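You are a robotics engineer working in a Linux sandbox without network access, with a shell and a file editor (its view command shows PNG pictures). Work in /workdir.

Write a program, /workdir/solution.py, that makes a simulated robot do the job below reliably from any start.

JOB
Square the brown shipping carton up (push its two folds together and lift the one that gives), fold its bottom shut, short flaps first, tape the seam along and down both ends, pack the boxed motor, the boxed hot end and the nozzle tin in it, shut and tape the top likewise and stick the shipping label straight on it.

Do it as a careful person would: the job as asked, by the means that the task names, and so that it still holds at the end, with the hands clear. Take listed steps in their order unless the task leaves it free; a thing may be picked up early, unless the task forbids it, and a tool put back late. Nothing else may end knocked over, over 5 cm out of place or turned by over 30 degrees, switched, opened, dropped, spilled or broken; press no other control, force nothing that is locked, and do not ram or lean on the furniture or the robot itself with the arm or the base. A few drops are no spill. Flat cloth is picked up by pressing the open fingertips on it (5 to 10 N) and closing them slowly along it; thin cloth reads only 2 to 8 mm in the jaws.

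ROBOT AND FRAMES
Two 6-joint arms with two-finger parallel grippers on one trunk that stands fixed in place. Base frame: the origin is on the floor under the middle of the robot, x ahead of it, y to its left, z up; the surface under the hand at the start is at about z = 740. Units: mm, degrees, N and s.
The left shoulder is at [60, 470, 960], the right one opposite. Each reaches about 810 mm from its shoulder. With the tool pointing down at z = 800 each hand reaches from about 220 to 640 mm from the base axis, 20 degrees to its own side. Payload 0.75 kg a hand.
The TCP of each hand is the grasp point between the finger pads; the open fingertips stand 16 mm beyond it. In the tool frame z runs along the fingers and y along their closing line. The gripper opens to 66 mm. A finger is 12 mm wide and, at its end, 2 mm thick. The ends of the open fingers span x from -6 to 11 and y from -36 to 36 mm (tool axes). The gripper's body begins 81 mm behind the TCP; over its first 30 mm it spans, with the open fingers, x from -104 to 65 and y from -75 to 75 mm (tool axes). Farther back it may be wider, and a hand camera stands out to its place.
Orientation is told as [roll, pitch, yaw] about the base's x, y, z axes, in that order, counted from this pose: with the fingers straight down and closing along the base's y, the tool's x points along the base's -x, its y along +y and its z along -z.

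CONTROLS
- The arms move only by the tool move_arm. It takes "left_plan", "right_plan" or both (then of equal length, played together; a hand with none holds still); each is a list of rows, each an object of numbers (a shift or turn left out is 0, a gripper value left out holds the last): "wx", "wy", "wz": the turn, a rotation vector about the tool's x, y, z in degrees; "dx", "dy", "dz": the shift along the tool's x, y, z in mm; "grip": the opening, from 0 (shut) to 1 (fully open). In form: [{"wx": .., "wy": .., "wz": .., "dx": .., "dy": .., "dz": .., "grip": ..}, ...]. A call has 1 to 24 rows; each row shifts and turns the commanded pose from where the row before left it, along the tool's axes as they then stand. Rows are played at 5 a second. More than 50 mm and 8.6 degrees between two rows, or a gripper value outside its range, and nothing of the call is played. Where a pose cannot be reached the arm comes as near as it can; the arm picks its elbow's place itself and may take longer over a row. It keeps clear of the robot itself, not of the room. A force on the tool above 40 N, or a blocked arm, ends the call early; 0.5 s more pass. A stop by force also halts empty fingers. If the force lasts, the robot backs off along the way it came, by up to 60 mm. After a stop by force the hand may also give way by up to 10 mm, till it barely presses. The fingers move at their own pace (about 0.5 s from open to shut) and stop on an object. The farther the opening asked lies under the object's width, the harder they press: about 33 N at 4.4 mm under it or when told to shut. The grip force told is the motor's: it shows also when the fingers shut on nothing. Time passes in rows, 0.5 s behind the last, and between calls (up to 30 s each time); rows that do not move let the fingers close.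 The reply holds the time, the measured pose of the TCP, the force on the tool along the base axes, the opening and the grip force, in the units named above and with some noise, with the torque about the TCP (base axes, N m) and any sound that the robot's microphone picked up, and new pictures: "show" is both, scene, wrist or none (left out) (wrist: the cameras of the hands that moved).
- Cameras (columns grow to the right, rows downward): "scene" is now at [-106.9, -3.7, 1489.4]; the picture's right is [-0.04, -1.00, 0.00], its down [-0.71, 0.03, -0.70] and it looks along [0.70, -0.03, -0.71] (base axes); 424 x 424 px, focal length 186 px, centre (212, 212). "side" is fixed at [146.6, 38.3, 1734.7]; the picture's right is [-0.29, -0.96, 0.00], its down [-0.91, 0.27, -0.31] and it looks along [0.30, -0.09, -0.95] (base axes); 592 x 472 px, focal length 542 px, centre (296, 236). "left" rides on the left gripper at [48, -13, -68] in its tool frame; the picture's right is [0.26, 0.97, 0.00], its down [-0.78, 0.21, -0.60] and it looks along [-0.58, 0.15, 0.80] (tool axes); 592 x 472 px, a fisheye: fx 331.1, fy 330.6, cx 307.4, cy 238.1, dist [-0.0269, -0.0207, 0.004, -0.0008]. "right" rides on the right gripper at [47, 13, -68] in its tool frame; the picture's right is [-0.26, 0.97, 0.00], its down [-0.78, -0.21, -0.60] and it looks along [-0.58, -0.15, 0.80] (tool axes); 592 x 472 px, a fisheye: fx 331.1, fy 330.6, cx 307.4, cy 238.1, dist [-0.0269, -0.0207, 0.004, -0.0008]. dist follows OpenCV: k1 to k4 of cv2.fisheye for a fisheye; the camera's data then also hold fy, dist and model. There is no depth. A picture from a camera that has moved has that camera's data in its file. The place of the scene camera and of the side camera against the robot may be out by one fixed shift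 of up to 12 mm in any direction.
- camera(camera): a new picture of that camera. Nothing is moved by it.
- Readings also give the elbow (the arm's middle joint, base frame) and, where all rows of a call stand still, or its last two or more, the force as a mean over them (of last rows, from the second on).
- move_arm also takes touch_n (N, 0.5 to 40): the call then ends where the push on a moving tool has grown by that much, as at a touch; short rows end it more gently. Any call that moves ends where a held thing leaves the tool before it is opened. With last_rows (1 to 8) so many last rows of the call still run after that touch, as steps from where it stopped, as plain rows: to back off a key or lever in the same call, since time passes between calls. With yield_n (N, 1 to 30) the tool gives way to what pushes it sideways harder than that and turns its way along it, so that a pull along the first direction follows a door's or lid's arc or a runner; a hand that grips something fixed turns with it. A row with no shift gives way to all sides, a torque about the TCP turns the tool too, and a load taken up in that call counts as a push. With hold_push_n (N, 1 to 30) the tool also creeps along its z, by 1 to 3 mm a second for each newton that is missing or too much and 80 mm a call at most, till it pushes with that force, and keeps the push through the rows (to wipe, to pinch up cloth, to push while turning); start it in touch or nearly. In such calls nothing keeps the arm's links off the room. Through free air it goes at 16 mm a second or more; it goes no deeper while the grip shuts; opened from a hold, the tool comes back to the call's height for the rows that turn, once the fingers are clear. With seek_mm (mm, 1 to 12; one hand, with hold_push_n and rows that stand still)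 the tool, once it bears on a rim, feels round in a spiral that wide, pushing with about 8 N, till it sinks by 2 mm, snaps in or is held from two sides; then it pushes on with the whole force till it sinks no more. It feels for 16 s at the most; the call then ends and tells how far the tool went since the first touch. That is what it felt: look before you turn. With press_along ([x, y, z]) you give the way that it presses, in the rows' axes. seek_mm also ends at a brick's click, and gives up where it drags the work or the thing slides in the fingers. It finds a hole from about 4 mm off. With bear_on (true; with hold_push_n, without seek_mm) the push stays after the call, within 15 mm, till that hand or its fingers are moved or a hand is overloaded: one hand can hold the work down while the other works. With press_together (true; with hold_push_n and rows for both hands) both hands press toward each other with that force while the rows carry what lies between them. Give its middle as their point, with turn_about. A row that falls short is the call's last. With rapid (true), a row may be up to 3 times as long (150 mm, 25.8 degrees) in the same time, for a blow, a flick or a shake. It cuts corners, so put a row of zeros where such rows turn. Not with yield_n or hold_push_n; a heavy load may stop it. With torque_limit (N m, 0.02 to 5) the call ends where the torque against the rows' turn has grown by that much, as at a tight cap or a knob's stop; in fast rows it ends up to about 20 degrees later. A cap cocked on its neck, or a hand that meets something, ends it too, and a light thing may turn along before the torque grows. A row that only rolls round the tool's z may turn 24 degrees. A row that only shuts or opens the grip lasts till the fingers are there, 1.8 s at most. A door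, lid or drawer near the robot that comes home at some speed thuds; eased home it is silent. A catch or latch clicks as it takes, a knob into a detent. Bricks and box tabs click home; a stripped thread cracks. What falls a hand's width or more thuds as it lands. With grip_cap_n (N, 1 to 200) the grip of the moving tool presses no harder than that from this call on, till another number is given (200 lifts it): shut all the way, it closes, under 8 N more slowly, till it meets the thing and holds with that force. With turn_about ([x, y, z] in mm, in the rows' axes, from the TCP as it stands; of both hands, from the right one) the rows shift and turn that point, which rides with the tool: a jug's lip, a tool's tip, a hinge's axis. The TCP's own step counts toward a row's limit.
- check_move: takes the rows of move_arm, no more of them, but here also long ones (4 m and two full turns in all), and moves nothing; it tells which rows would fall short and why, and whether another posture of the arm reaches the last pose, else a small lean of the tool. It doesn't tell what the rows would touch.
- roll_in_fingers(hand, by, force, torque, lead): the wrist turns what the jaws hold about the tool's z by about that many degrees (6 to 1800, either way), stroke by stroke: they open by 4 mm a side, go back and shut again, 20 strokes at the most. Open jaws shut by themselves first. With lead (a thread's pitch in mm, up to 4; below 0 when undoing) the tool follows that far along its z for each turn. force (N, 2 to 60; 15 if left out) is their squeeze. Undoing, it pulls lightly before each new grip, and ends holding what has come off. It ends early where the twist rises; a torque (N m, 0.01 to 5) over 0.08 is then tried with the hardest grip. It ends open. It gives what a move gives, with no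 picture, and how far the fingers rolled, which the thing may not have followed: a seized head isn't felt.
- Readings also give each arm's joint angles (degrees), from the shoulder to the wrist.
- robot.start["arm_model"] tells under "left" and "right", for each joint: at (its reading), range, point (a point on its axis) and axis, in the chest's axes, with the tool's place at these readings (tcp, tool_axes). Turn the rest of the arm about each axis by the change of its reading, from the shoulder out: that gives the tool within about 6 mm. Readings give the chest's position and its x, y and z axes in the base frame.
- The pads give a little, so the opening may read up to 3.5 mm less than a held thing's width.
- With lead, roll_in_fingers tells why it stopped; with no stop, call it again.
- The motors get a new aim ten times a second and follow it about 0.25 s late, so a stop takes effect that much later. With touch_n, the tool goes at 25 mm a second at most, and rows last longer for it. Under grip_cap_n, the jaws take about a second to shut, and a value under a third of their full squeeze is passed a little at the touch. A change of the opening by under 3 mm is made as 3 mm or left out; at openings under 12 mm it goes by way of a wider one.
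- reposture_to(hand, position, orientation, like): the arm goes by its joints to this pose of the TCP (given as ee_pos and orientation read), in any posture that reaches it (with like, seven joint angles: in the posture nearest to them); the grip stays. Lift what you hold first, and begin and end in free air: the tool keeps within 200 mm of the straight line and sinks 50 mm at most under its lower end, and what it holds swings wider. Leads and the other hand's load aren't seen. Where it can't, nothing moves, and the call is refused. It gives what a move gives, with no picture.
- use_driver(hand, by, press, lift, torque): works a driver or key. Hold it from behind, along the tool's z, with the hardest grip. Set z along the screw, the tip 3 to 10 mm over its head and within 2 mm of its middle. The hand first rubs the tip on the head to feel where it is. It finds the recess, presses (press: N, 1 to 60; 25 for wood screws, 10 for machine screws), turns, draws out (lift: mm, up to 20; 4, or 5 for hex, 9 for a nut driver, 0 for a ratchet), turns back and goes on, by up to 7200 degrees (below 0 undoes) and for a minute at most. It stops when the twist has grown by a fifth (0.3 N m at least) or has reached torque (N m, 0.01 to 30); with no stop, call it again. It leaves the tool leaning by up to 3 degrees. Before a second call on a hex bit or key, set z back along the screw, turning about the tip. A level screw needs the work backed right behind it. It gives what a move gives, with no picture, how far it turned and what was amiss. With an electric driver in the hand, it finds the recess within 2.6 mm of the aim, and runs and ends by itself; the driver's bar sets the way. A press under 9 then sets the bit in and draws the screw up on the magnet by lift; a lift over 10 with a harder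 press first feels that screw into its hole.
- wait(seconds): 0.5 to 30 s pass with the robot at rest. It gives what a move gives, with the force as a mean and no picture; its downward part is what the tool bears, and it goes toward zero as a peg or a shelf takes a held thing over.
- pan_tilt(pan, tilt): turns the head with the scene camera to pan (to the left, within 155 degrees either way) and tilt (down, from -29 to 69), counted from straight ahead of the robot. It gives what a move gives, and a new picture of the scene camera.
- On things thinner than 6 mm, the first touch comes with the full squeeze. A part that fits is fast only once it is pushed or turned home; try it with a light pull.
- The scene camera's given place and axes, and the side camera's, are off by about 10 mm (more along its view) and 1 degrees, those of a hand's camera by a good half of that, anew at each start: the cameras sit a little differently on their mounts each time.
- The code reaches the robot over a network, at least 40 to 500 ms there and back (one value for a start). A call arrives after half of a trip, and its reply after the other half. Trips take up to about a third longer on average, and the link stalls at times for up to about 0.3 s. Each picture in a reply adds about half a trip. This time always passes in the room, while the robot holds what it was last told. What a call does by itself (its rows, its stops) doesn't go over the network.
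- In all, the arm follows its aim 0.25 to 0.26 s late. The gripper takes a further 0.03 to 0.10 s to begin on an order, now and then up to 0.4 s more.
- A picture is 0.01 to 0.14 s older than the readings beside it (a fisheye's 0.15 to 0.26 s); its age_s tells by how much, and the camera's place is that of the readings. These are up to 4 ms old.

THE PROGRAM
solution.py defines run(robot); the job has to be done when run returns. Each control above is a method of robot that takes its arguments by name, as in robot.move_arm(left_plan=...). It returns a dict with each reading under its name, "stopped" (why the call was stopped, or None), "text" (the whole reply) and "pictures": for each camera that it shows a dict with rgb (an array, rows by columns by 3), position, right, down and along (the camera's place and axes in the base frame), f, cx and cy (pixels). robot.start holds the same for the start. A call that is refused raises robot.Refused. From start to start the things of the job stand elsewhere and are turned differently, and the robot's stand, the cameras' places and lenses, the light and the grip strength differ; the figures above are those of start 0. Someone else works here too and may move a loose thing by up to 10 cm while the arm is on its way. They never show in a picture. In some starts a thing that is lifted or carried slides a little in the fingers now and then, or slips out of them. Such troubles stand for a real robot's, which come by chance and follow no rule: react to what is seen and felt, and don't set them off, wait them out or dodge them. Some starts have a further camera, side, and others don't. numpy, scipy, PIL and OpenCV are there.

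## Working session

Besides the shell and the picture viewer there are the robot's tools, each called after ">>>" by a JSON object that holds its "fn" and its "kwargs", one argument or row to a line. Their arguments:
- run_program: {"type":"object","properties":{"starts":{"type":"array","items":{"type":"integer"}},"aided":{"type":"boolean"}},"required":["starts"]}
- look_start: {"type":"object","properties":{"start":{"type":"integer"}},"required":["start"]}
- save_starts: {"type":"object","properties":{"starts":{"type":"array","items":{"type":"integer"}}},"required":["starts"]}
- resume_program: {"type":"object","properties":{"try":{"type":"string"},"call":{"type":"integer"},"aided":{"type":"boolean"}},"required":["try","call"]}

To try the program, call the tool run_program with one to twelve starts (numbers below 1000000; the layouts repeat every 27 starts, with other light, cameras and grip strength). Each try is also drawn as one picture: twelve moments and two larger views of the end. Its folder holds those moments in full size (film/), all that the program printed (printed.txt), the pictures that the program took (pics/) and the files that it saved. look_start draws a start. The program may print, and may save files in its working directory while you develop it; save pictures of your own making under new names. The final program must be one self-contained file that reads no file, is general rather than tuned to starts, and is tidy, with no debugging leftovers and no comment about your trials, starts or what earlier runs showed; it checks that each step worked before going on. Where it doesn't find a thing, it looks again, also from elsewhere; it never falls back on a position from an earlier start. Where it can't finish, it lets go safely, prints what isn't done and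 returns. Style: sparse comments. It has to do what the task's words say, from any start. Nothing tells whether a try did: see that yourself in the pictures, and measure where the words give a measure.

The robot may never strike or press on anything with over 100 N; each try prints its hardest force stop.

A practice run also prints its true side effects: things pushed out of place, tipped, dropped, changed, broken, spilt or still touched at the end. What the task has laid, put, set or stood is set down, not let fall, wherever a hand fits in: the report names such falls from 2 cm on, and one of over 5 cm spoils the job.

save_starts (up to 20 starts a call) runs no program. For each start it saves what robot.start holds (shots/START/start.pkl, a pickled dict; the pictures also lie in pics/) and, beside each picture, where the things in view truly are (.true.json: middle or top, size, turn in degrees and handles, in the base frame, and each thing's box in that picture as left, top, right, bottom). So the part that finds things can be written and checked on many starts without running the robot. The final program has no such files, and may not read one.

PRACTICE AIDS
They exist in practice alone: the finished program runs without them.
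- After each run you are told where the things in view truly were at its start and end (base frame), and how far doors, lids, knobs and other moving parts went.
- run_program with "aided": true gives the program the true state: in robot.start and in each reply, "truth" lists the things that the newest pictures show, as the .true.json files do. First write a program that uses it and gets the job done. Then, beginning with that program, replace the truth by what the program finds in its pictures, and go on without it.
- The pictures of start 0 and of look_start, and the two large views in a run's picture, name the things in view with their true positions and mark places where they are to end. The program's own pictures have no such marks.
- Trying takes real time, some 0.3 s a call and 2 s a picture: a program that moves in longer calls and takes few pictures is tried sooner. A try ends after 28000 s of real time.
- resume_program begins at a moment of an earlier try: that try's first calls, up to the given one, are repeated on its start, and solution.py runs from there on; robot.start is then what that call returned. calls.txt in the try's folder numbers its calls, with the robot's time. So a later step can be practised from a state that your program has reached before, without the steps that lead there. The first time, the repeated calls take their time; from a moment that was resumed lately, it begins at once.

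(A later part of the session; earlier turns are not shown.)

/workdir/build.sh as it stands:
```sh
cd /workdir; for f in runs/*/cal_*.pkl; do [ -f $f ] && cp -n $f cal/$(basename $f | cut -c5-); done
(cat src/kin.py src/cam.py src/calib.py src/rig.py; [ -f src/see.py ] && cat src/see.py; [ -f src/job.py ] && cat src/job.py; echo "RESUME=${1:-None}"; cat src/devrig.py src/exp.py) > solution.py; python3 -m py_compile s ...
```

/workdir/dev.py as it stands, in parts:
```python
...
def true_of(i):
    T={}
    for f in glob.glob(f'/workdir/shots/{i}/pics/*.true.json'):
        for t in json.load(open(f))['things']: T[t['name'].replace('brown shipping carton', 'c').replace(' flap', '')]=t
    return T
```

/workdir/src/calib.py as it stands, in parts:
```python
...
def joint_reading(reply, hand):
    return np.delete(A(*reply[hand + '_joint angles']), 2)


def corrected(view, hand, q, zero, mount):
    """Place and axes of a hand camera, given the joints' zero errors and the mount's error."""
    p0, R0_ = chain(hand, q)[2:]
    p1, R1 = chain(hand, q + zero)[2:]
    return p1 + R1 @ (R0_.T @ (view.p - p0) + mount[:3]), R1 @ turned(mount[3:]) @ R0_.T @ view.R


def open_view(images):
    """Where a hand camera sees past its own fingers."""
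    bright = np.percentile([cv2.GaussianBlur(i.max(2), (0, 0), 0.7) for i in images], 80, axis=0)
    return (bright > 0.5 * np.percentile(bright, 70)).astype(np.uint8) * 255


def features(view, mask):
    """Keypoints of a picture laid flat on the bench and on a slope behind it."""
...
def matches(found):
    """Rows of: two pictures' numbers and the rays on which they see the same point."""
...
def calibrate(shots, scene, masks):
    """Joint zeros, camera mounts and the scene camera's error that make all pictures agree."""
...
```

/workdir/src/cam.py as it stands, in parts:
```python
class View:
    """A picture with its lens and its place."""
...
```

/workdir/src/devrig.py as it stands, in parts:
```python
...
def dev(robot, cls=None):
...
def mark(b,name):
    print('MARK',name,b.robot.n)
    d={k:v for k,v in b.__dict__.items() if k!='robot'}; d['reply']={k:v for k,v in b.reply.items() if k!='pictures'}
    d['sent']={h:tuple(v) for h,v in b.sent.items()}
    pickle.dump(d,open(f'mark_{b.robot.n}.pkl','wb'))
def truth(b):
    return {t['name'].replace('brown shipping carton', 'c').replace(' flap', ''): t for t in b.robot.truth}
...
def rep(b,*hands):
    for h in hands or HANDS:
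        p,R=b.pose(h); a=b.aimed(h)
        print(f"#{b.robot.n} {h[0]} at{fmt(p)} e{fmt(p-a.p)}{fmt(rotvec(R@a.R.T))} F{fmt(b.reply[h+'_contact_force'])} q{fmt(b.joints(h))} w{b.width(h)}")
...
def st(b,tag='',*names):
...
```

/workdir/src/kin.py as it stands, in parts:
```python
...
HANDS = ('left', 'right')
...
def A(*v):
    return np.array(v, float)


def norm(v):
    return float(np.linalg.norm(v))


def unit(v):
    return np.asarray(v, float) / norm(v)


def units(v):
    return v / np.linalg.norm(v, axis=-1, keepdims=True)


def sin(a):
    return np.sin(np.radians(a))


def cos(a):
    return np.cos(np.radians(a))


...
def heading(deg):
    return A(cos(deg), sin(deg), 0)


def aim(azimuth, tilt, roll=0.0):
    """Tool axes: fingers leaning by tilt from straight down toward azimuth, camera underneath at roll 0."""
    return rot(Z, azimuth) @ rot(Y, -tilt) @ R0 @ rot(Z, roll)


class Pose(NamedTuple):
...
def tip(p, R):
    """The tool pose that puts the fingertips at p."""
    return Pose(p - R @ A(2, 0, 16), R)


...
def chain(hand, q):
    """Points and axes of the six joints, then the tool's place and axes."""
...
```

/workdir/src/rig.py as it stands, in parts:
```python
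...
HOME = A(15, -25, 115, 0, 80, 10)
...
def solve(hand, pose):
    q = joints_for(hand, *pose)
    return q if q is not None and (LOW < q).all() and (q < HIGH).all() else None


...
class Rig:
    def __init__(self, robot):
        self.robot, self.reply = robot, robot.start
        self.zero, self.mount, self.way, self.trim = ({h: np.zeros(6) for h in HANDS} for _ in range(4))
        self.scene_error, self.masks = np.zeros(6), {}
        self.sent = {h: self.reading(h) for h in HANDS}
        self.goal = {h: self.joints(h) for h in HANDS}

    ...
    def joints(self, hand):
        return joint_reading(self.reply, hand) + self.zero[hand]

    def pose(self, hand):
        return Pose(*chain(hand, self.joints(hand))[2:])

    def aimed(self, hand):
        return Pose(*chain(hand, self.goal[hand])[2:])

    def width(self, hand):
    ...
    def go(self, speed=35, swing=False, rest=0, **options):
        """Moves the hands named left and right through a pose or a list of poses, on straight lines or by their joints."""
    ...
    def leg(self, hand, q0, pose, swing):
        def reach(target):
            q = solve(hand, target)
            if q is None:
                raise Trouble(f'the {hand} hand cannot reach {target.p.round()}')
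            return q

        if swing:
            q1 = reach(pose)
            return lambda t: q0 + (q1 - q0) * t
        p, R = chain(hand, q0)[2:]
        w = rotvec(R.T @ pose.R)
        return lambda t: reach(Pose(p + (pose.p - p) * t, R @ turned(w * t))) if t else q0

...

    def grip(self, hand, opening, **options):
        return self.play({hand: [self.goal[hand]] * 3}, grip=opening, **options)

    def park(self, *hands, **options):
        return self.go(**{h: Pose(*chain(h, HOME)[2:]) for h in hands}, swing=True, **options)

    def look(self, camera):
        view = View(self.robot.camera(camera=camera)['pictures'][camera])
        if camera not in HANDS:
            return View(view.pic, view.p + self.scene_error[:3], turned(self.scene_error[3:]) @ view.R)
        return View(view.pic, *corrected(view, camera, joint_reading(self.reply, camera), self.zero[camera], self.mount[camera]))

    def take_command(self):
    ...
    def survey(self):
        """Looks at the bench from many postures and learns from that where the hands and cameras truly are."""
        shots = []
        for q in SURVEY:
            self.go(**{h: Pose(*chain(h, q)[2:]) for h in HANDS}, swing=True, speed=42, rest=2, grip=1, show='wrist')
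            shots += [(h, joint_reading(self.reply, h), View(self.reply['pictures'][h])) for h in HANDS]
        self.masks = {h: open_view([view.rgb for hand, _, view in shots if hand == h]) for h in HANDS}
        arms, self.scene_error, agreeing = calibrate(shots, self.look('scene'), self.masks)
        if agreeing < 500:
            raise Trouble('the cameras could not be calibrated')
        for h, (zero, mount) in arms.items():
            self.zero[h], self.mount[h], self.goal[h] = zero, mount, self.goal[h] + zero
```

```bash
cd /workdir && cat src/exp_old1.py | head -70; python3 - <<'E'
import json,glob
t=json.load(open(glob.glob('/workdir/shots/0/pics/*scene*.true.json')[0]))
for x in (t if isinstance(t,list) else t.get('things',t)): print({k:v for k,v in x.items() if k not in('box',)})
E
```

```text
def square(b):
    T = truth(b); yaw = T['c inside']['yaw']
    u = heading(yaw); v = heading(yaw+90)
    c = A(*T['c inside']['top']) + 44.5*v; c[2]=740
    Lf = c - 110*u; piv = c + 110*u; Rf = piv + 150*u
    RL = aim(yaw, 15); RR = aim(yaw+180, 25)
    b.go(left=tip(Lf-22*u+90*Z,RL), right=tip(Rf+22*u+110*Z,RR), step=45)
    b.go(left=tip(Lf-22*u+0*Z,RL), right=tip(Rf+22*u+6*Z,RR))
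    b.go(left=tip(Lf+8*u+0*Z,RL), right=tip(Rf-8*u+7*Z,RR),step=8)
    b.go(left=tip(Lf+18*u+2*Z,RL), right=tip(Rf-18*u+14*Z,RR),step=8)
    b.go(left=tip(Lf+18*u+2*Z,RL), right=tip(Rf-22*u+40*Z,RR),step=8)
    b.go(left=tip(Lf+18*u+2*Z,RL), right=tip(Rf-30*u+60*Z,RR),step=8); show_truth(b)
    mid = Lf+190*u-20*v
    def st(a,sq=8):
        D=np.sqrt(220**2+150**2+2*220*150*cos(a)); ph=atan2(150*sin(a),220+150*cos(a))
        return D-2*sq, ph
    def hold(a,k,sq=8,z=0,roll=0,dyaw=0):
        D,ph=st(a,sq); ph*=1-k
        W=rot(Z,dyaw)@rot(-u,roll)
        d=W@(u*cos(ph)+Z*sin(ph))
        RL=W@aim(yaw,35+45*k); RR=W@aim(yaw+180,25+55*k)
        m=mid+Z*(z+8+(1-k)*D/2*sin(ph)+k*150)
        b.go(left=tip(m-d*D/2,RL),right=tip(m+d*D/2,RR),step=12,turn=4); print(a,end=''); show_truth(b)
    hold(40,0); hold(60,0); hold(80,0); hold(95,0); b.cam('scene'); hold(70,0); hold(50,0)
    b.go(left=(b.cmd['left'][0]-20*u+160*Z,b.cmd['left'][1]), right=(b.cmd['right'][0]+40*u+60*Z,b.cmd['right'][1])); show_truth(b)
PARK={'left':(A(300,420,1060),aim(0,10)),'right':(A(300,-420,1060),aim(0,10))}
def sync(b,h):
    p,R=b.cmd[h]
    b.last=b.r.reposture_to(hand=h,position=list(map(float,p)),orientation=list(map(float,Rot.from_matrix(R@R0).as_euler('xyz',degrees=True)))); b.n+=1; b.report([h])
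def fp(hinge,inw,ang,r=55,off=8): 
    return hinge+r*(Z*cos(ang)+inw*sin(ang))+off*(Z*sin(ang)-inw*cos(ang))
def run(robot):
    np.set_printoptions(precision=2,suppress=True)
    b = Bot(robot); b.n=25; rep=b.report; b.report=lambda h:None
    c,l,w,h,a=carton(b); T=truth(b); s=l*cos(a)+w*sin(a)
    b.go(left=(b.cmd['left'][0]+120*Z,b.cmd['left'][1]),right=(b.cmd['right'][0]+120*Z,b.cmd['right'][1]))
    for k in HANDS: sync(b,k)
    f=A(*T['c back bottom']['pivot'])
    R=frame(h,l)
    p=f+20*l
    b.swing(right=(p-110*h+160*Z,R),left=PARK['left'])
    b.report=rep
    b.go(right=(p-110*h,R)); b.go(right=(p+10*h,R),step=15); show_truth(b)
    b.grip('right',0); show_truth(b)
    b.report=lambda h:None
    b.go(right=(p+130*Z+30*h,R))
    L=heading(-57); W=heading(33); C=A(388,-50,916)
    R2=frame(-Z,l); b.go(right=(A(450,-80,1000),R2))
    R2=frame(-Z,heading(-160)); b.go(right=(A(410,-100,1000),R2))
    R2=frame(-Z,-L); p2=C-20*L-73.5*heading(17)
    b.go(right=(p2+60*Z,R2)); b.go(right=(p2-10*Z,R2),step=10); rep(['right']); show_truth(b)
    b.grip('right',1); b.go(right=(p2+130*Z,R2)); show_truth(b)
    c,l,w,h,a=carton(b); c[2]=916; print(c,l,w)
    l=-l; b.mark('stood'); az=atan2(l[1],l[0])
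    RL=aim(az,45); RR=aim(az+180,45); ns=l
    HL=c-108.5*l-3*Z; HR=c+108.5*l-3*Z
    b.swing(left=tip(fp(HL,ns,-10,110),RL,1),right=tip(fp(HR,-ns,-10,110),RR,1))
    for ang in (-20,0,15,30,50,70,90,100):
        b.go(left=tip(fp(HL,ns,ang),RL),right=tip(fp(HR,-ns,ang),RR),step=15); print(ang,end=''); show_truth(b)
    rep(HANDS); b.cam('side')
    b.go(left=tip(fp(HL,ns,20,120),RL),right=tip(fp(HR,-ns,20,120),RR)); show_truth(b)
    b.wait(3); show_truth(b)
    b.cam('side');b.cam('left');b.mark('short')
{'name': 'brown shipping carton', 'centre': [442.0, 99.0, 742.0], 'size': [220.0, 101.0, 4.0], 'yaw': -83.0, 'tilt': 0, 'foot_top_z': [740.0, 743.0]}
{'name': 'boxed motor', 'centre': [524.0, 314.0, 775.0], 'size': [72.0, 50.0, 42.0], 'yaw': -95.0, 'tilt': 0, 'foot_top_z': [754.0, 796.0]}
{'name': 'brown shipping carton inside', 'top': [398.0, 94.0, 818.0], 'size': [208.0, 138.0], 'yaw': -83.0}
{'name': 'boxed hot end', 'centre': [433.0, 330.0, 769.0], 'size': [96.0, 48.0, 30.0], 'yaw': -104.0, 'tilt': 0, 'foot_top_z': [754.0, 784.0]}
{'name': 'nozzle tin', 'centre': [344.0, 342.0, 766.0], 'size': [53.0, 53.0, 24.0], 'yaw': -100.0, 'tilt': 0, 'foot_top_z': [754.0, 778.0]}
{'name': 'shipping label', 'centre': [396.0, -428.0, 829.0], 'size': [76.0, 114.0, 0.0], 'yaw': -93.0, 'tilt': 0, 'foot_top_z': [828.0, 830.0]}
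{'name': 'brown shipping carton back bottom flap', 'centre': [373.0, -61.0, 751.0], 'handles': [[348.0, -100.0, 751.0]], 'moves': 'turns', 'axis': [0.13, -0.99, 0.0], 'pivot': [411.0, -56.0, 751.0], 'now': 0.0, 'shut_open': [90.0, 0.0]}
{'name': 'brown shipping carton back wall', 'centre': [461.0, -50.0, 751.0], 'moves': 'turns', 'axis': [-0.99, -0.13, 0.0], 'pivot': [475.0, -159.0, 749.0], 'now': 178.0, 'shut_open': [90.0, 0.0]}
{'name': 'brown shipping carton front bottom flap', 'centre': [354.0, 88.0, 742.0], 'handles': [[320.0, 120.0, 742.0]], 'moves': 'turns', 'axis': [-0.13, 0.99, 0.0], 'pivot': [392.0, 93.0, 742.0], 'now': 0.0, 'shut_open': [90.0, 0.0]}
{'name': 'brown shipping carton left bottom flap', 'centre': [354.0, 123.0, 748.0], 'handles': [[327.0, 96.0, 749.0]], 'moves': 'turns', 'axis': [0.13, -0.99, 0.03], 'pivot': [392.0, 128.0, 748.0], 'now': 0.0, 'shut_open': [90.0, 0.0]}
{'name': 'brown shipping carton back top flap', 'centre': [550.0, -38.0, 751.0], 'handles': [[579.0, -34.0, 751.0]], 'moves': 'turns', 'axis': [-0.13, 0.99, 0.0], 'pivot': [512.0, -43.0, 751.0], 'now': 0.0, 'shut_open': [90.0, 0.0]}
{'name': 'red tape gun', 'centre': [466.0, -283.0, 783.0], 'size': [307.0, 125.0, 58.0], 'yaw': -1.0, 'tilt': 0, 'foot_top_z': [754.0, 812.0], 'handles': [[372.0, -298.0, 783.0]]}
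{'name': 'order board', 'centre': [435.0, 330.0, 747.0], 'size': [150.0, 280.0, 14.0], 'yaw': -100.0, 'tilt': 0, 'foot_top_z': [740.0, 754.0]}
{'name': 'brown shipping carton left wall', 'centre': [438.0, 134.0, 748.0], 'moves': 'turns', 'axis': [-0.99, -0.13, 0.0], 'pivot': [448.0, 60.0, 749.0], 'now': 2.0, 'shut_open': [90.0, 0.0]}
{'name': 'brown shipping carton front top flap', 'centre': [531.0, 110.0, 742.0], 'handles': [[560.0, 114.0, 742.0]], 'moves': 'turns', 'axis': [0.13, -0.99, 0.0], 'pivot': [493.0, 106.0, 742.0], 'now': 0.0, 'shut_open': [90.0, 0.0]}
{'name': 'brown shipping carton left top flap', 'centre': [522.0, 145.0, 748.0], 'handles': [[552.0, 149.0, 748.0]], 'moves': 'turns', 'axis': [-0.13, 0.99, -0.03], 'pivot': [484.0, 140.0, 748.0], 'now': 0.0, 'shut_open': [90.0, 0.0]}
```

View /workdir/runs/025_start0/film.png

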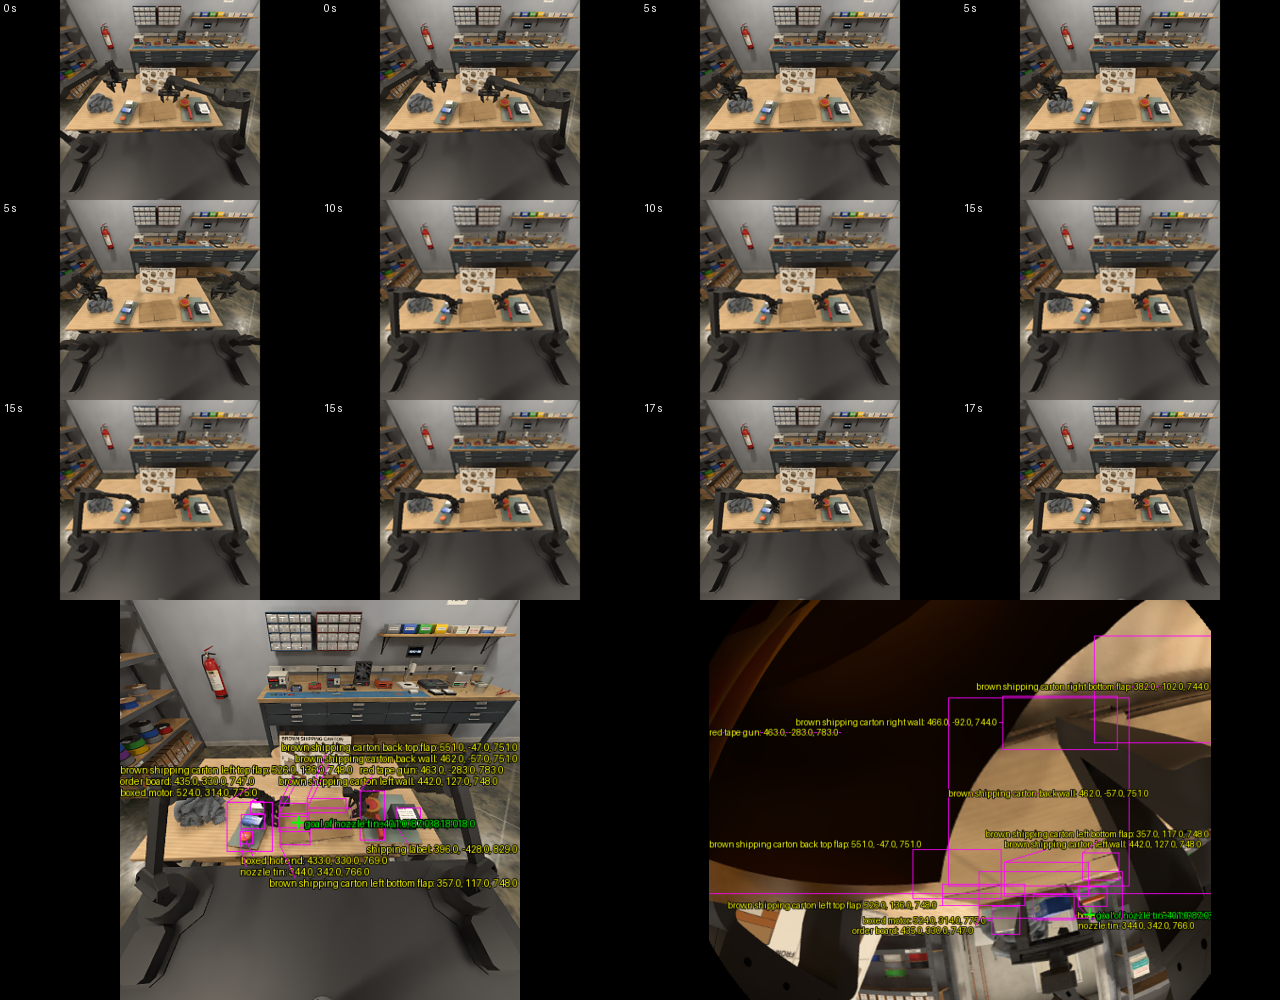

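```bash
cd /workdir
cat > src/exp.py <<'E'
def run(robot):
    b=dev(robot); print(b.zero,b.mount,b.scene_error)
    for (pl,pr,az) in ((A(290,200,740),A(290,-150,740),0),(A(630,230,740),A(630,-150,740),0),(A(630,230,740),A(630,-150,740),90)):
        P={'left':tip(pl,aim(0,10,az)),'right':tip(pr,aim(0,10,-az))}
        b.go(**{h:P[h]+60*Z for h in P},swing=True,grip=0)
        for z in (25,12,8,4,0,-4,-8):
            b.go(**{h:P[h]+z*Z for h in P},speed=10)
            print(z,*[f"{h[0]} {(b.pose(h).p-P[h].p)[2]:.1f} F{b.reply[h+'_contact_force'][2]:.0f}" for h in P])
        b.go(**{h:P[h]+80*Z for h in P})
E
sh build.sh
```

```text
(no output)
```

>>> {"fn": "run_program", "kwargs": {
  "starts": [0],
  "aided": true
}}

```text
start 0: the program crashed; ended at 15 s after 12 calls; force stops 2, the hardest at 49 N; side effects: none; picture: runs/026_start0/film.png
truly, at the start (base frame, mm): brown shipping carton middle [442.0, 99.0, 742.0], turned -83.0 degrees; boxed motor middle [524.0, 314.0, 775.0], turned -95.0 degrees; brown shipping carton inside top [398.0, 94.0, 818.0], turned -83.0 degrees; boxed hot end middle [433.0, 330.0, 769.0], turned -104.0 degrees; nozzle tin middle [344.0, 342.0, 766.0], turned -100.0 degrees; shipping label middle [396.0, -428.0, 829.0], turned -93.0 degrees; brown shipping carton back bottom flap middle [373.0, -61.0, 751.0], turned to 0.0 degrees (shut 90.0, open 0.0); brown shipping carton back wall middle [461.0, -50.0, 751.0], turned to 178.0 degrees (shut 90.0, open 0.0); brown shipping carton front bottom flap middle [354.0, 88.0, 742.0], turned to 0.0 degrees (shut 90.0, open 0.0); brown shipping carton left bottom flap middle [354.0, 123.0, 748.0], turned to 0.0 degrees (shut 90.0, open 0.0); brown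 shipping carton back top flap middle [550.0, -38.0, 751.0], turned to 0.0 degrees (shut 90.0, open 0.0); red tape gun middle [466.0, -283.0, 783.0], turned -1.0 degrees; order board middle [435.0, 330.0, 747.0], turned -100.0 degrees; brown shipping carton left wall middle [438.0, 134.0, 748.0], turned to 2.0 degrees (shut 90.0, open 0.0); brown shipping carton front top flap middle [531.0, 110.0, 742.0], turned to 0.0 degrees (shut 90.0, open 0.0); brown shipping carton left top flap middle [522.0, 145.0, 748.0], turned to 0.0 degrees (shut 90.0, open 0.0)
truly, at the end (base frame, mm): brown shipping carton middle [442.0, 99.0, 742.0], turned -83.0 degrees; boxed motor middle [524.0, 314.0, 775.0], turned -95.0 degrees; brown shipping carton inside top [398.0, 94.0, 818.0], turned -83.0 degrees; boxed hot end middle [433.0, 330.0, 769.0], turned -104.0 degrees; nozzle tin middle [344.0, 342.0, 766.0], turned -100.0 degrees; shipping label middle [396.0, -428.0, 829.0], turned -93.0 degrees; brown shipping carton left bottom flap middle [354.0, 123.0, 748.0], turned to 0.0 degrees (shut 90.0, open 0.0); brown shipping carton right bottom flap middle [382.0, -95.0, 744.0], turned to -0.0 degrees (shut 90.0, open 0.0); brown shipping carton back bottom flap middle [373.0, -61.0, 751.0], turned to 0.0 degrees (shut 90.0, open 0.0); brown shipping carton front bottom flap middle [354.0, 88.0, 742.0], turned to 0.0 degrees (shut 90.0, open 0.0); brown shipping carton left wall middle [438.0, 134.0, 748.0], turned to 2.0 degrees (shut 90.0, open 0.0); order board middle [435.0, 330.0, 747.0], turned -100.0 degrees; brown shipping carton back wall middle [461.0, -50.0, 751.0], turned to 178.0 degrees (shut 90.0, open 0.0); red tape gun middle [466.0, -283.0, 783.0], turned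 -1.0 degrees; brown shipping carton left top flap middle [522.0, 145.0, 748.0], turned to 0.0 degrees (shut 90.0, open 0.0); brown shipping carton front top flap middle [531.0, 110.0, 742.0], turned to 0.0 degrees (shut 90.0, open 0.0)
truly, parts that move: brown shipping carton back bottom flap turns from 90 (shut) to 0 (open) degrees: 0 at the start, 0 to 0 on the way, 0 at the end; brown shipping carton back wall turns from 90 (shut) to 0 (open) degrees: 178 at the start, 178 to 178 on the way, 178 at the end; brown shipping carton front bottom flap turns from 90 (shut) to 0 (open) degrees: 0 at the start, 0 to 0 on the way, 0 at the end; brown shipping carton left bottom flap turns from 90 (shut) to 0 (open) degrees: 0 at the start, 0 to 0 on the way, 0 at the end; brown shipping carton back top flap turns from 90 (shut) to 0 (open) degrees: 0 at the start, 0 to 0 on the way, 0 at the end; brown shipping carton left wall turns from 90 (shut) to 0 (open) degrees: 2 at the start, 2 to 2 on the way, 2 at the end; brown shipping carton front top flap turns from 90 (shut) to 0 (open) degrees: 0 at the start, 0 to 0 on the way, 0 at the end; brown shipping carton left top flap turns from 90 (shut) to 0 (open) degrees: 0 at the start, 0 to 0 on the way, 0 at the end
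{'left': array([-0.95, -0.21, -0.55,  0.21,  3.76, -2.89]), 'right': array([ 2.24, -0.39, -0.37, -3.56, -1.22,  5.78])} {'left': array([ 3.97, -3.21,  4.06, -0.01,  0.56,  0.16]), 'right': array([-4.64, -0.59, -2.53, -0.48, -0.15,  0.18])} [-11.78   5.19  -1.08  -0.09   0.56   1.48]
25 l 23.2 F3 r 22.9 F3
12 l 9.5 F5 r 9.5 F4
8 l 6.2 F4 r 5.2 F4
4 l 4.8 F16 r 5.2 F16
0 l 4.3 F30 r 5.4 F29
STOP 10 stopped in row 1 (left hand): the force on the tool passed its limit at 45 N (th
-4 l 4.9 F3 r 5.1 F3
STOP 11 stopped in row 2 (left hand): the force on the tool passed its limit at 49 N (th
-8 l 5.2 F7 r 5.2 F3
Traceback (most recent call last):
  File "solution.py", line 500, in run
    b.go(**{h:P[h]+60*Z for h in P},swing=True,grip=0)
    ~~~~^^^^^^^^^^^^^^^^^^^^^^^^^^^^^^^^^^^^^^^^^^^^^^
  File "solution.py", line 364, in go
    legs = {h: self.leg(h, paths[h][-1], pose, swing) for h, pose in zip(routes, poses)}
               ~~~~~~~~^^^^^^^^^^^^^^^^^^^^^^^^^^^^^^
  File "solution.py", line 384, in leg
    q1 = reach(pose)
  File "solution.py", line 380, in reach
    raise Trouble(f'the {hand} hand cannot reach {target.p.round()}')
<run_path>.Trouble: the right hand cannot reach [ 629. -150.  816.]
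```

```bash
cd /workdir && cat t11.py | head -40; cat dev.py | head -30
```

```text
exec(open('dev.py').read()); exec(open('src/calib.py').read())
np.set_printoptions(precision=2); out=[]
for f in sys.argv[1:]:
    D=pickle.load(open(f'runs/{f}/data.pkl','rb'))
    if isinstance(D,tuple): D=D[0]
    shots=[(h,joint_reading(r,h),View(p)) for h,p,r in D if h in HANDS]; scene=[View(p) for h,p,r in D if h=='scene'][0]
    masks={h:open_view([v.rgb for k,_,v in shots if k==h]) for h in HANDS}
    if not os.path.exists(f'v/cal_{f}.pkl'): pickle.dump(calibrate(shots,scene,masks),open(f'v/cal_{f}.pkl','wb'))
    arms,sc,n=pickle.load(open(f'v/cal_{f}.pkl','rb')); row=[]
    for h in HANDS:
        _,q,v=[s for s in shots if s[0]==h][0]
        v=View(v.pic,*corrected(v,h,q,*arms[h])); p,R=chain(h,q+arms[h][0])[2:]
        ys, xs = np.meshgrid(np.arange(-50, 50, 1/6), np.arange(-15, 20, 1/6))
        im=np.percentile([s[2].rgb for s in shots if s[0]==h],80,axis=0).astype(np.uint8)
        im=v.sample(p + np.stack([xs, ys, 0 * xs + 16], -1) @ R.T,im)[...,::-1].copy()
        for y in (-33,33): cv2.line(im,((y+50)*6,0),((y+50)*6,300),(255,0,0))
        cv2.line(im,(0,90),(600,90),(255,0,0)); row.append(im)
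    out.append(np.hstack(row))
cv2.imwrite('v/a.jpg',np.vstack(out))
import json, glob, pickle, os, sys
exec(open('/workdir/src/kin.py').read()); exec(open('/workdir/src/cam.py').read())
np.set_printoptions(precision=1,suppress=True,linewidth=160)
def loadpic(f):
    d=json.load(open(f[:-4]+'.json')); d['rgb']=cv2.imread(f)[...,::-1].copy(); return d
def top(v,x0,x1,y0,y1,z,s=1.0,grid=50):
    xs=np.arange(x1,x0,-1/s); ys=np.arange(y1,y0,-1/s)
    P=np.stack([*np.meshgrid(xs,ys,indexing='ij'),np.full((len(xs),len(ys)),z)],-1)
    im=v.sample(P)[...,::-1].copy()
    if grid:
        for x in range(int(np.ceil(x0/grid))*grid,int(x1),grid):
            cv2.putText(im,str(x),(0,int((x1-x)*s)),0,.4,(255,255,0),1)
            for y in range(int(np.ceil(y0/grid))*grid,int(y1),grid):
                cv2.drawMarker(im,(int((y1-y)*s),int((x1-x)*s)),(255,255,0),0,5,1)
                cv2.putText(im,str(y),(int((y1-y)*s),10),0,.4,(255,255,0),1)
    return im
def true_of(i):
    T={}
    for f in glob.glob(f'/workdir/shots/{i}/pics/*.true.json'):
        for t in json.load(open(f))['things']: T[t['name'].replace('brown shipping carton', 'c').replace(' flap', '')]=t
    return T
```

```bash
cd /workdir && cat > t12.py <<'E'
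exec(open('dev.py').read()); exec(open('src/calib.py').read())
np.set_printoptions(precision=2)
for f in sys.argv[1:]:
    D=pickle.load(open(f'runs/{f}/data.pkl','rb'))
    if isinstance(D,tuple): D=D[0]
    shots=[(h,joint_reading(r,h),View(p)) for h,p,r in D if h in HANDS]; scene=[View(p) for h,p,r in D if h=='scene'][0]
    masks={h:open_view([v.rgb for k,_,v in shots if k==h]) for h in HANDS}
    arms,sc,n=calibrate(shots,scene,masks)
    rows=matches([features(v,masks[h]) for h,_,v in shots]); a,b=rows[:,:2].T.astype(int)
    p,R=map(np.array,zip(*[corrected(v,h,q,*arms[h]) for h,q,v in shots]))
    da, db = np.einsum('nij,nj->ni', R[a], rows[:, 2:5]), np.einsum('nij,nj->ni', R[b], rows[:, 5:])
    nn=np.cross(da,db); d=p[b]-p[a]; ta=(np.cross(d,db)*nn).sum(1)/(nn*nn).sum(1); P=p[a]+da*ta[:,None]
    ok=(np.abs((d*units(nn)).sum(1))<1)&(np.linalg.norm(nn,axis=1)>0.25); P=P[ok]
    print(f,n,len(P)); h,e=np.histogram(P[:,2],np.arange(730,840,1.0))
    print([(int(e[i]),int(h[i])) for i in range(len(h)) if h[i]>12])
    Q=P[(P[:,2]<750)&(P[:,2]>733)&((np.abs(P[:,1])>250)|(P[:,0]>620))]
    r=least_squares(lambda c:Q[:,2]-c[0]-c[1]*(Q[:,0]-450)/100-c[2]*Q[:,1]/100,[742,0,0],loss='cauchy',f_scale=.7); print(len(Q),r.x,np.median(np.abs(r.fun)))
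E
python3 t12.py 023_start0 023_start1 023_start5032
```

```text
023_start0 11673 6561
[(747, 21), (749, 14), (750, 16), (757, 18), (758, 20), (759, 25), (761, 15), (762, 18), (768, 13), (782, 21), (784, 14), (786, 13), (787, 29), (788, 41), (789, 44), (790, 67), (796, 19), (797, 16), (802, 23), (806, 17), (808, 19), (809, 19), (810, 20), (819, 30), (820, 47), (821, 37), (822, 25), (825, 22), (826, 56), (827, 109), (828, 67), (829, 44), (830, 61), (831, 43), (832, 114), (833, 174), (834, 214), (835, 112), (836, 55), (837, 15), (838, 17)]
36 [746.48   0.78   0.19] 1.0495332823971295
023_start1 13254 8057
[(741, 13), (742, 16), (743, 16), (752, 16), (753, 26), (754, 27), (755, 26), (756, 19), (758, 15), (759, 21), (760, 17), (761, 30), (762, 18), (771, 22), (775, 19), (776, 23), (777, 32), (778, 46), (779, 48), (780, 37), (785, 58), (786, 93), (787, 13), (788, 13), (794, 16), (795, 18), (796, 27), (797, 30), (798, 34), (799, 24), (800, 39), (801, 27), (808, 16), (809, 14), (810, 32), (811, 43), (812, 60), (813, 26), (816, 15), (817, 52), (818, 57), (819, 93), (820, 59), (821, 53), (822, 61), (823, 59), (824, 176), (825, 195), (826, 40), (827, 21), (828, 22), (829, 31), (830, 36), (831, 46), (832, 92), (833, 90), (834, 40), (835, 64), (836, 38), (837, 30), (838, 28)]
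71 [740.37   0.92   0.4 ] 1.3878063694430647
023_start5032 12274 7390
[(738, 16), (739, 33), (740, 33), (741, 20), (742, 13), (748, 14), (749, 20), (750, 19), (751, 50), (752, 46), (753, 32), (754, 22), (755, 24), (756, 19), (757, 16), (760, 13), (772, 14), (773, 23), (774, 18), (775, 19), (778, 18), (779, 15), (783, 16), (784, 113), (785, 66), (786, 31), (796, 31), (797, 53), (798, 24), (799, 16), (808, 41), (809, 59), (810, 30), (813, 19), (814, 25), (815, 64), (816, 58), (817, 54), (818, 104), (819, 54), (820, 97), (821, 210), (822, 184), (823, 17), (826, 13), (827, 26), (828, 50), (829, 53), (830, 107), (831, 78), (832, 60), (833, 34), (834, 23), (835, 27), (837, 25)]
113 [738.27   0.63   0.66] 1.3240282932972631
```

```bash
cd /workdir && cat > t13.py <<'E'
exec(open('dev.py').read()); exec(open('src/calib.py').read())
np.set_printoptions(precision=2)
print({true_of(i)['order board']['foot_top_z'][0] for i in range(27)})
for f in sys.argv[1:]:
    D=pickle.load(open(f'runs/{f}/data.pkl','rb'))
    if isinstance(D,tuple): D=D[0]
    shots=[(h,joint_reading(r,h),View(p)) for h,p,r in D if h in HANDS]; scene=[View(p) for h,p,r in D if h=='scene'][0]
    masks={h:open_view([v.rgb for k,_,v in shots if k==h]) for h in HANDS}
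    if not os.path.exists(f'v/m_{f}.pkl'):
        pickle.dump((calibrate(shots,scene,masks),matches([features(v,masks[h]) for h,_,v in shots])),open(f'v/m_{f}.pkl','wb'))
    (arms,sc,n),rows=pickle.load(open(f'v/m_{f}.pkl','rb')); a,b=rows[:,:2].T.astype(int)
    lev=[]
    for h,q,v in shots:
        points, axes, p, R = chain(h, q)
        lev.append((axes * np.cross(p - 90 * R[:, 2] - points, -Z)).sum(1) / 1000)
    def geo(x):
        ar=dict(zip(HANDS, x[:24].reshape(2, 2, 6)))
        p,R=map(np.array,zip(*[corrected(v,h,q,ar[h][0]+L*A(0,x[24],x[25],x[26],x[26],0),ar[h][1]) for (h,q,v),L in zip(shots,lev)]))
        da, db = np.einsum('nij,nj->ni', R[a], rows[:, 2:5]), np.einsum('nij,nj->ni', R[b], rows[:, 5:])
        nn=np.cross(da,db); d=p[b]-p[a]; ta=(np.cross(d,db)*nn).sum(1)/(nn*nn).sum(1); P=p[a]+da*ta[:,None]
        na, nb = np.cross(da, d), np.cross(db, d)
        return 331 * (na * db).sum(1) / np.sqrt((na * na + nb * nb).sum(1) + 400),P,np.linalg.norm(nn,axis=1)
    x0=np.concatenate([arms['left'].ravel(),arms['right'].ravel(),np.zeros(3)])
    r,P,s=geo(x0); t=(np.abs(r)<1)&(s>.25)&(P[:,2]<750)&(P[:,2]>733)&((np.abs(P[:,1])>250)|(P[:,0]>620)); t&=np.abs(P[:,2]-np.median(P[t,2]))<4
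    for sag,tw in ((1e-3,0),(1e-3,.3),(3,0),(3,.3)):
        spread = A(*[2, 1, 1, 3, 3, 3, 6, 6, 6, 1.5, 1.5, 1.5] * 2, sag,sag,sag*3); x=x0.copy()
        def mis(x):
            r,P,_=geo(x); return np.concatenate([r,(P[t,2]-740),[x[5]-x0[5],x[17]-x0[17]]])
        for it in range(5):
            r=mis(x); w=1/(2.1*(1+(r/.7)**2)); w[len(rows):]=tw; w[-2:]=10
            J=np.column_stack([(mis(x+1e-3*e)-r)*1e3*w for e in np.eye(len(x))])
            x=x-np.linalg.solve(J.T@J+np.diag(spread**-2),J.T@(r*w)+x/spread**2)
        r,P,_=geo(x); Q=P[t]
        pl=least_squares(lambda c:Q[:,2]-c[0]-c[1]*(Q[:,0]-450)/100-c[2]*Q[:,1]/100,[742,0,0],loss='cauchy',f_scale=.7).x
        print(f[4:],sag,tw,'cost %.0f'%np.log(1+(r/.7)**2).sum(),x[:5],x[12:17],x[24:],pl)
E
python3 t13.py 023_start0 023_start1 023_start5032
```

```text
{740.0}
start0 0.001 0 cost 8078 [-1.06 -0.23 -0.67  0.2   3.75] [ 2.26 -0.46 -0.46 -3.53 -1.19] [ 0. -0.  0.] [746.54   0.85  -0.04]
start0 0.001 0.3 cost 9078 [-1.1   0.34 -0.81  0.18  3.61] [ 2.16  0.08 -0.57 -3.53 -1.29] [-0. -0.  0.] [742.18   0.18   0.11]
start0 3 0 cost 7666 [-0.92 -0.75 -0.23  0.21  3.73] [ 2.38 -0.93 -0.06 -3.52 -1.19] [ 0.85 -0.35  0.97] [746.84   0.45  -0.07]
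start0 3 0.3 cost 8330 [-1.04  0.02 -0.56  0.19  3.67] [ 2.22 -0.22 -0.34 -3.53 -1.23] [ 0.28 -0.14  2.47] [742.3   -0.06   0.  ]
start1 0.001 0 cost 9943 [-1.03 -0.3   0.07  2.09  0.04] [ 0.51 -0.19  0.11 -1.03 -1.56] [ 0.  0. -0.] [741.67   0.6    0.29]
start1 0.001 0.3 cost 10191 [-1.07 -0.1   0.02  2.08 -0.  ] [ 0.46 -0.01  0.07 -1.03 -1.62] [-0.  0.  0.] [740.46   0.16   0.34]
start1 3 0 cost 9833 [-0.99 -0.52  0.13  2.09  0.05] [ 0.58 -0.41  0.15 -1.03 -1.56] [ 0.31  0.14 -0.1 ] [741.99   0.81   0.33]
start1 3 0.3 cost 10113 [-1.07 -0.1  -0.08  2.08  0.02] [ 0.47 -0.03 -0.01 -1.03 -1.6 ] [-0.04  0.28  0.77] [739.94   0.19   0.33]
start5032 0.001 0 cost 7322 [-1.13 -0.16  0.13  1.23  1.32] [ 0.14 -0.   -0.06  1.14 -1.65] [ 0.  0. -0.] [738.81   0.51   0.38]
start5032 0.001 0.3 cost 7337 [-1.14 -0.12  0.13  1.23  1.32] [ 0.13  0.02 -0.06  1.14 -1.67] [0. 0. 0.] [738.43   0.49   0.38]
start5032 3 0 cost 7210 [-1.05 -0.46  0.28  1.24  1.32] [ 0.2  -0.31  0.09  1.14 -1.66] [ 0.45 -0.01 -0.12] [739.01   0.63   0.45]
start5032 3 0.3 cost 7253 [-1.08 -0.31  0.19  1.23  1.32] [ 0.17 -0.18  0.01  1.14 -1.67] [0.32 0.12 0.35] [738.32   0.48   0.43]
```

```bash
cd /workdir
python3 - <<'E'
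s=open('src/rig.py').read()
s=s.replace("        self.scene_error, self.masks = np.zeros(6), {}\n","        self.scene_error, self.masks, self.shift = np.zeros(6), {}, np.zeros(3)\n")
s=s.replace("""    def pose(self, hand):
        return Pose(*chain(hand, self.joints(hand))[2:])

    def aimed(self, hand):
        return Pose(*chain(hand, self.goal[hand])[2:])
""","""    def at(self, hand, q):
        return Pose(*chain(hand, q)[2:]) + self.shift

    def pose(self, hand):
        return self.at(hand, self.joints(hand))

    def aimed(self, hand):
        return self.at(hand, self.goal[hand])

    def force(self, hand):
        return A(*self.reply[hand + '_contact_force'])
""")
s=s.replace("q = solve(hand, target)\n","q = solve(hand, target - self.shift)\n")
s=s.replace("        p, R = chain(hand, q0)[2:]\n","        p, R = self.at(hand, q0)\n")
s=s.replace("{h: Pose(*chain(h, HOME)[2:]) for h in hands}","{h: self.at(h, HOME) for h in hands}")
s=s.replace("{h: Pose(*chain(h, q)[2:]) for h in HANDS}","{h: self.at(h, q) for h in HANDS}")
s=s.replace("view.p + self.scene_error[:3],","view.p + self.scene_error[:3] + self.shift,")
s=s.replace("""        return View(view.pic, *corrected(view, camera, joint_reading(self.reply, camera), self.zero[camera], self.mount[camera]))
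""","""        p, R = corrected(view, camera, joint_reading(self.reply, camera), self.zero[camera], self.mount[camera])
        return View(view.pic, p + self.shift, R)
""")
s=s.replace("""    def grip(self, hand""","""    def touch_down(self, *hands, depth=20):
        \"\"\"Lowers the hands in small steps until each bears on something.\"\"\"
        free = {h: None for h in hands}
        for _ in range(depth // 3):
            self.go(**{h: self.aimed(h) - 3 * Z for h in free})
            for h in list(free):
                push = self.force(h)[2]
                free[h] = push if free[h] is None else min(push, free[h] + 1)
                if push > free[h] + 6:
                    del free[h]
            if not free:
                return True
        return False

    def grip(self, hand""")
open('src/rig.py','w').write(s)
E
cat > src/exp.py <<'E'
def square(b):
    T = truth(b); yaw = T['c inside']['yaw']
    u = heading(yaw); v = heading(yaw+90)
    c = A(*T['c inside']['top']) + 44.5*v; c[2]=740
    Lf = c - 110*u; Rf = c + 260*u
    RL = aim(yaw, 5); RR = aim(yaw+180, -8)
    b.go(left=tip(Lf-16*u+70*Z,RL), right=tip(Rf+16*u+70*Z,RR), swing=True)
    b.go(left=tip(Lf-16*u+14*Z,RL), right=tip(Rf+16*u+14*Z,RR)); rep(b)
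    print(b.touch_down(*HANDS)); rep(b)
    zs=[b.pose(h).p[2]-16 for h in HANDS]; b.shift=A(0,0,740-np.mean(zs)); print(zs)
    end=A(470,90,740)
    def hold(a,sq):
        k=np.clip((a-15)/60,0,1); y=yaw+(-90-yaw)*k; u=heading(y); L=Lf+(end-Lf)*k
        F=L+220*u+150*(u*cos(a)+Z*sin(a)); d=unit(F-L)
        return dict(left=tip(L+(sq-5)*u+(1+3*k)*Z,aim(y,5+37*k*k)), right=tip(F-(sq-5)*u-min(a/5,15)*Z,aim(y+180,-8+30*k)))
    for a,sq in ((0.5,0),(0.5,6),(6,7),(15,6),(30,3),(50,1),(70,1),(80,1),(88,1),(92,1)):
        b.go(**hold(a,sq),speed=10); st(b,(a,sq))
        if a in(6,88): rep(b)
    mark(b,'squared')
    for a in (70,50,30): b.go(right=Pose(hold(92,0)['right'].p+150*(-Y*cos(a)+Z*(sin(a)-1)),aim(90,20*(a-30)/60)),speed=15); st(b,a)
    b.go(left=b.aimed('left')+20*Y+170*Z,right=b.aimed('right')-20*Y+120*Z); b.park(*HANDS); b.look('scene'); st(b,'free'); mark(b,'open')
def run(robot):
    b=dev(robot); b.look('scene'); square(b)
E
sh build.sh
```

```text
(no output)
```

>>> {"fn": "run_program", "kwargs": {
  "starts": [0],
  "aided": true
}}

```text
start 0: the program ran to its end; ended at 36 s after 26 calls; force stops 0; side effects: none; picture: runs/027_start0/film.png
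truly, at the start (base frame, mm): brown shipping carton middle [442.0, 99.0, 742.0], turned -83.0 degrees; boxed motor middle [524.0, 314.0, 775.0], turned -95.0 degrees; brown shipping carton inside top [398.0, 94.0, 818.0], turned -83.0 degrees; boxed hot end middle [433.0, 330.0, 769.0], turned -104.0 degrees; nozzle tin middle [344.0, 342.0, 766.0], turned -100.0 degrees; shipping label middle [396.0, -428.0, 829.0], turned -93.0 degrees; brown shipping carton back bottom flap middle [373.0, -61.0, 751.0], turned to 0.0 degrees (shut 90.0, open 0.0); brown shipping carton back wall middle [461.0, -50.0, 751.0], turned to 178.0 degrees (shut 90.0, open 0.0); brown shipping carton front bottom flap middle [354.0, 88.0, 742.0], turned to 0.0 degrees (shut 90.0, open 0.0); brown shipping carton left bottom flap middle [354.0, 123.0, 748.0], turned to 0.0 degrees (shut 90.0, open 0.0); brown shipping carton back top flap middle [550.0, -38.0, 751.0], turned to 0.0 degrees (shut 90.0, open 0.0); red tape gun middle [466.0, -283.0, 783.0], turned -1.0 degrees; order board middle [435.0, 330.0, 747.0], turned -100.0 degrees; brown shipping carton left wall middle [438.0, 134.0, 748.0], turned to 2.0 degrees (shut 90.0, open 0.0); brown shipping carton front top flap middle [531.0, 110.0, 742.0], turned to 0.0 degrees (shut 90.0, open 0.0); brown shipping carton left top flap middle [522.0, 145.0, 748.0], turned to 0.0 degrees (shut 90.0, open 0.0)
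truly, at the end (base frame, mm): brown shipping carton middle [493.0, 21.0, 742.0], turned -95.0 degrees; boxed motor middle [524.0, 314.0, 775.0], turned -95.0 degrees; brown shipping carton inside top [449.0, 24.0, 818.0], turned -95.0 degrees; boxed hot end middle [433.0, 330.0, 769.0], turned -104.0 degrees; nozzle tin middle [344.0, 342.0, 766.0], turned -100.0 degrees; shipping label middle [395.0, -438.0, 829.0], turned -95.0 degrees; label feeder middle [421.0, -440.0, 791.0], turned -95.0 degrees; order board middle [435.0, 330.0, 747.0], turned -100.0 degrees; packing tool board middle [466.0, -376.0, 747.0], turned -95.0 degrees; red tape gun middle [470.0, -296.0, 783.0], turned -3.0 degrees; brown shipping carton right bottom flap middle [393.0, -157.0, 744.0], turned to 0.1 degrees (shut 90.0, open 0.0); grey work t-shirt middle [522.0, 633.0, 784.0], its own corners (two of the hem, then the upper outer ends) [[428.0, 625.0, 743.0], [532.0, 651.0, 742.0], [441.0, 504.0, 752.0], [453.0, 692.0, 741.0]], the middle of its top edge [632.0, 601.0, 745.0], 12% lying open; brown shipping carton back bottom flap middle [392.0, -121.0, 751.0], turned to 0.3 degrees (shut 90.0, open 0.0); brown shipping carton back wall middle [481.0, -129.0, 751.0], turned to 178.0 degrees (shut 90.0, open 0.0)
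truly, parts that move: brown shipping carton back bottom flap turns from 90 (shut) to 0 (open) degrees: 0 at the start, 0 to 0.3 on the way, 0.3 at the end; brown shipping carton back wall turns from 90 (shut) to 0 (open) degrees: 178 at the start, 177.3 to 178 on the way, 178 at the end; brown shipping carton front bottom flap turns from 90 (shut) to 0 (open) degrees: 0 at the start, 0 to 0.1 on the way, 0.1 at the end; brown shipping carton left bottom flap turns from 90 (shut) to 0 (open) degrees: 0 at the start, 0 to 0.1 on the way, 0.1 at the end; brown shipping carton back top flap turns from 90 (shut) to 0 (open) degrees: 0 at the start, 0 to 0.2 on the way, 0.2 at the end; brown shipping carton left wall turns from 90 (shut) to 0 (open) degrees: 2 at the start, 2 to 2.6 on the way, 2 at the end; brown shipping carton front top flap turns from 90 (shut) to 0 (open) degrees: 0 at the start, 0 to 0.2 on the way, 0.1 at the end; brown shipping carton left top flap turns from 90 (shut) to 0 (open) degrees: 0 at the start, 0 to 0.3 on the way, 0.3 at the end
#6 l at[422 225 768] e[-4 1 -2][0 0 -0] F[2 -1 3] q[32 33 101 6 43 -55] w66.1
#6 r at[474 -172 768] e[-1 -2 -2][-1 0 0] F[2 1 2] q[39 49 71 -8 66 -55] w66.1
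True
#10 l at[423 225 761] e[-4 1 3][0 0 0] F[-4 3 15] q[32 34 101 6 42 -55] w65.2
#10 r at[474 -171 762] e[-1 -1 5][-1 -0 -0] F[-8 -5 16] q[39 49 71 -8 65 -54] w65.2
[np.float64(745.2442727536339), np.float64(746.3771581018393)]
 T (0.5, 0)  a=2 c[452 24 746] l-83/0 hz-0.00
 T (0.5, 6)  a=2 c[452 20 746] l-83/0 hz-0.00
 T (6, 7)  a=2 c[452 20 748] l-84/1 hz-0.00
#13 l at[431 214 756] e[2 8 -1][1 0 1] F[-10 9 6] q[33 36 98 5 44 -53] w65.8
#13 r at[475 -164 761] e[2 -12 -9][-1 1 -1] F[0 -3 -6] q[39 51 67 -8 68 -54] w66.1
 T (15, 6)  a=2 c[452 21 760] l-83/4 hz-0.00
 T (30, 3)  a=2 c[456 -13 746] l-86/0 hz-0.00
 T (50, 1)  a=2 c[464 -39 746] l-89/0 hz-0.00
 T (70, 1)  a=2 c[480 -47 748] l-93/-1 hz-0.00
 T (80, 1)  a=3 c[486 -56 748] l-95/-1 hz-0.00
 T (88, 1)  a=3 c[486 -56 748] l-95/-1 hz-0.00
#19 l at[498 147 758] e[28 44 1][1 -1 3] F[-10 25 19] q[24 46 89 61 41 -110] w66.1
#19 r at[469 -144 888] e[-1 -1 -2][-0 0 -0] F[-9 -5 -0] q[31 30 82 22 59 -68] w66.1
 T (92, 1)  a=3 c[486 -56 748] l-95/-1 hz-0.00
MARK squared 20
 T 70  a=3 c[486 -56 748] l-95/-1 hz-0.00
 T 50  a=3 c[486 -56 748] l-95/-1 hz-0.00
 T 30  a=3 c[486 -56 748] l-95/-1 hz-0.00
 T free  a=2 c[487 -54 746] l-95/0 hz-0.00
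MARK open 26
```

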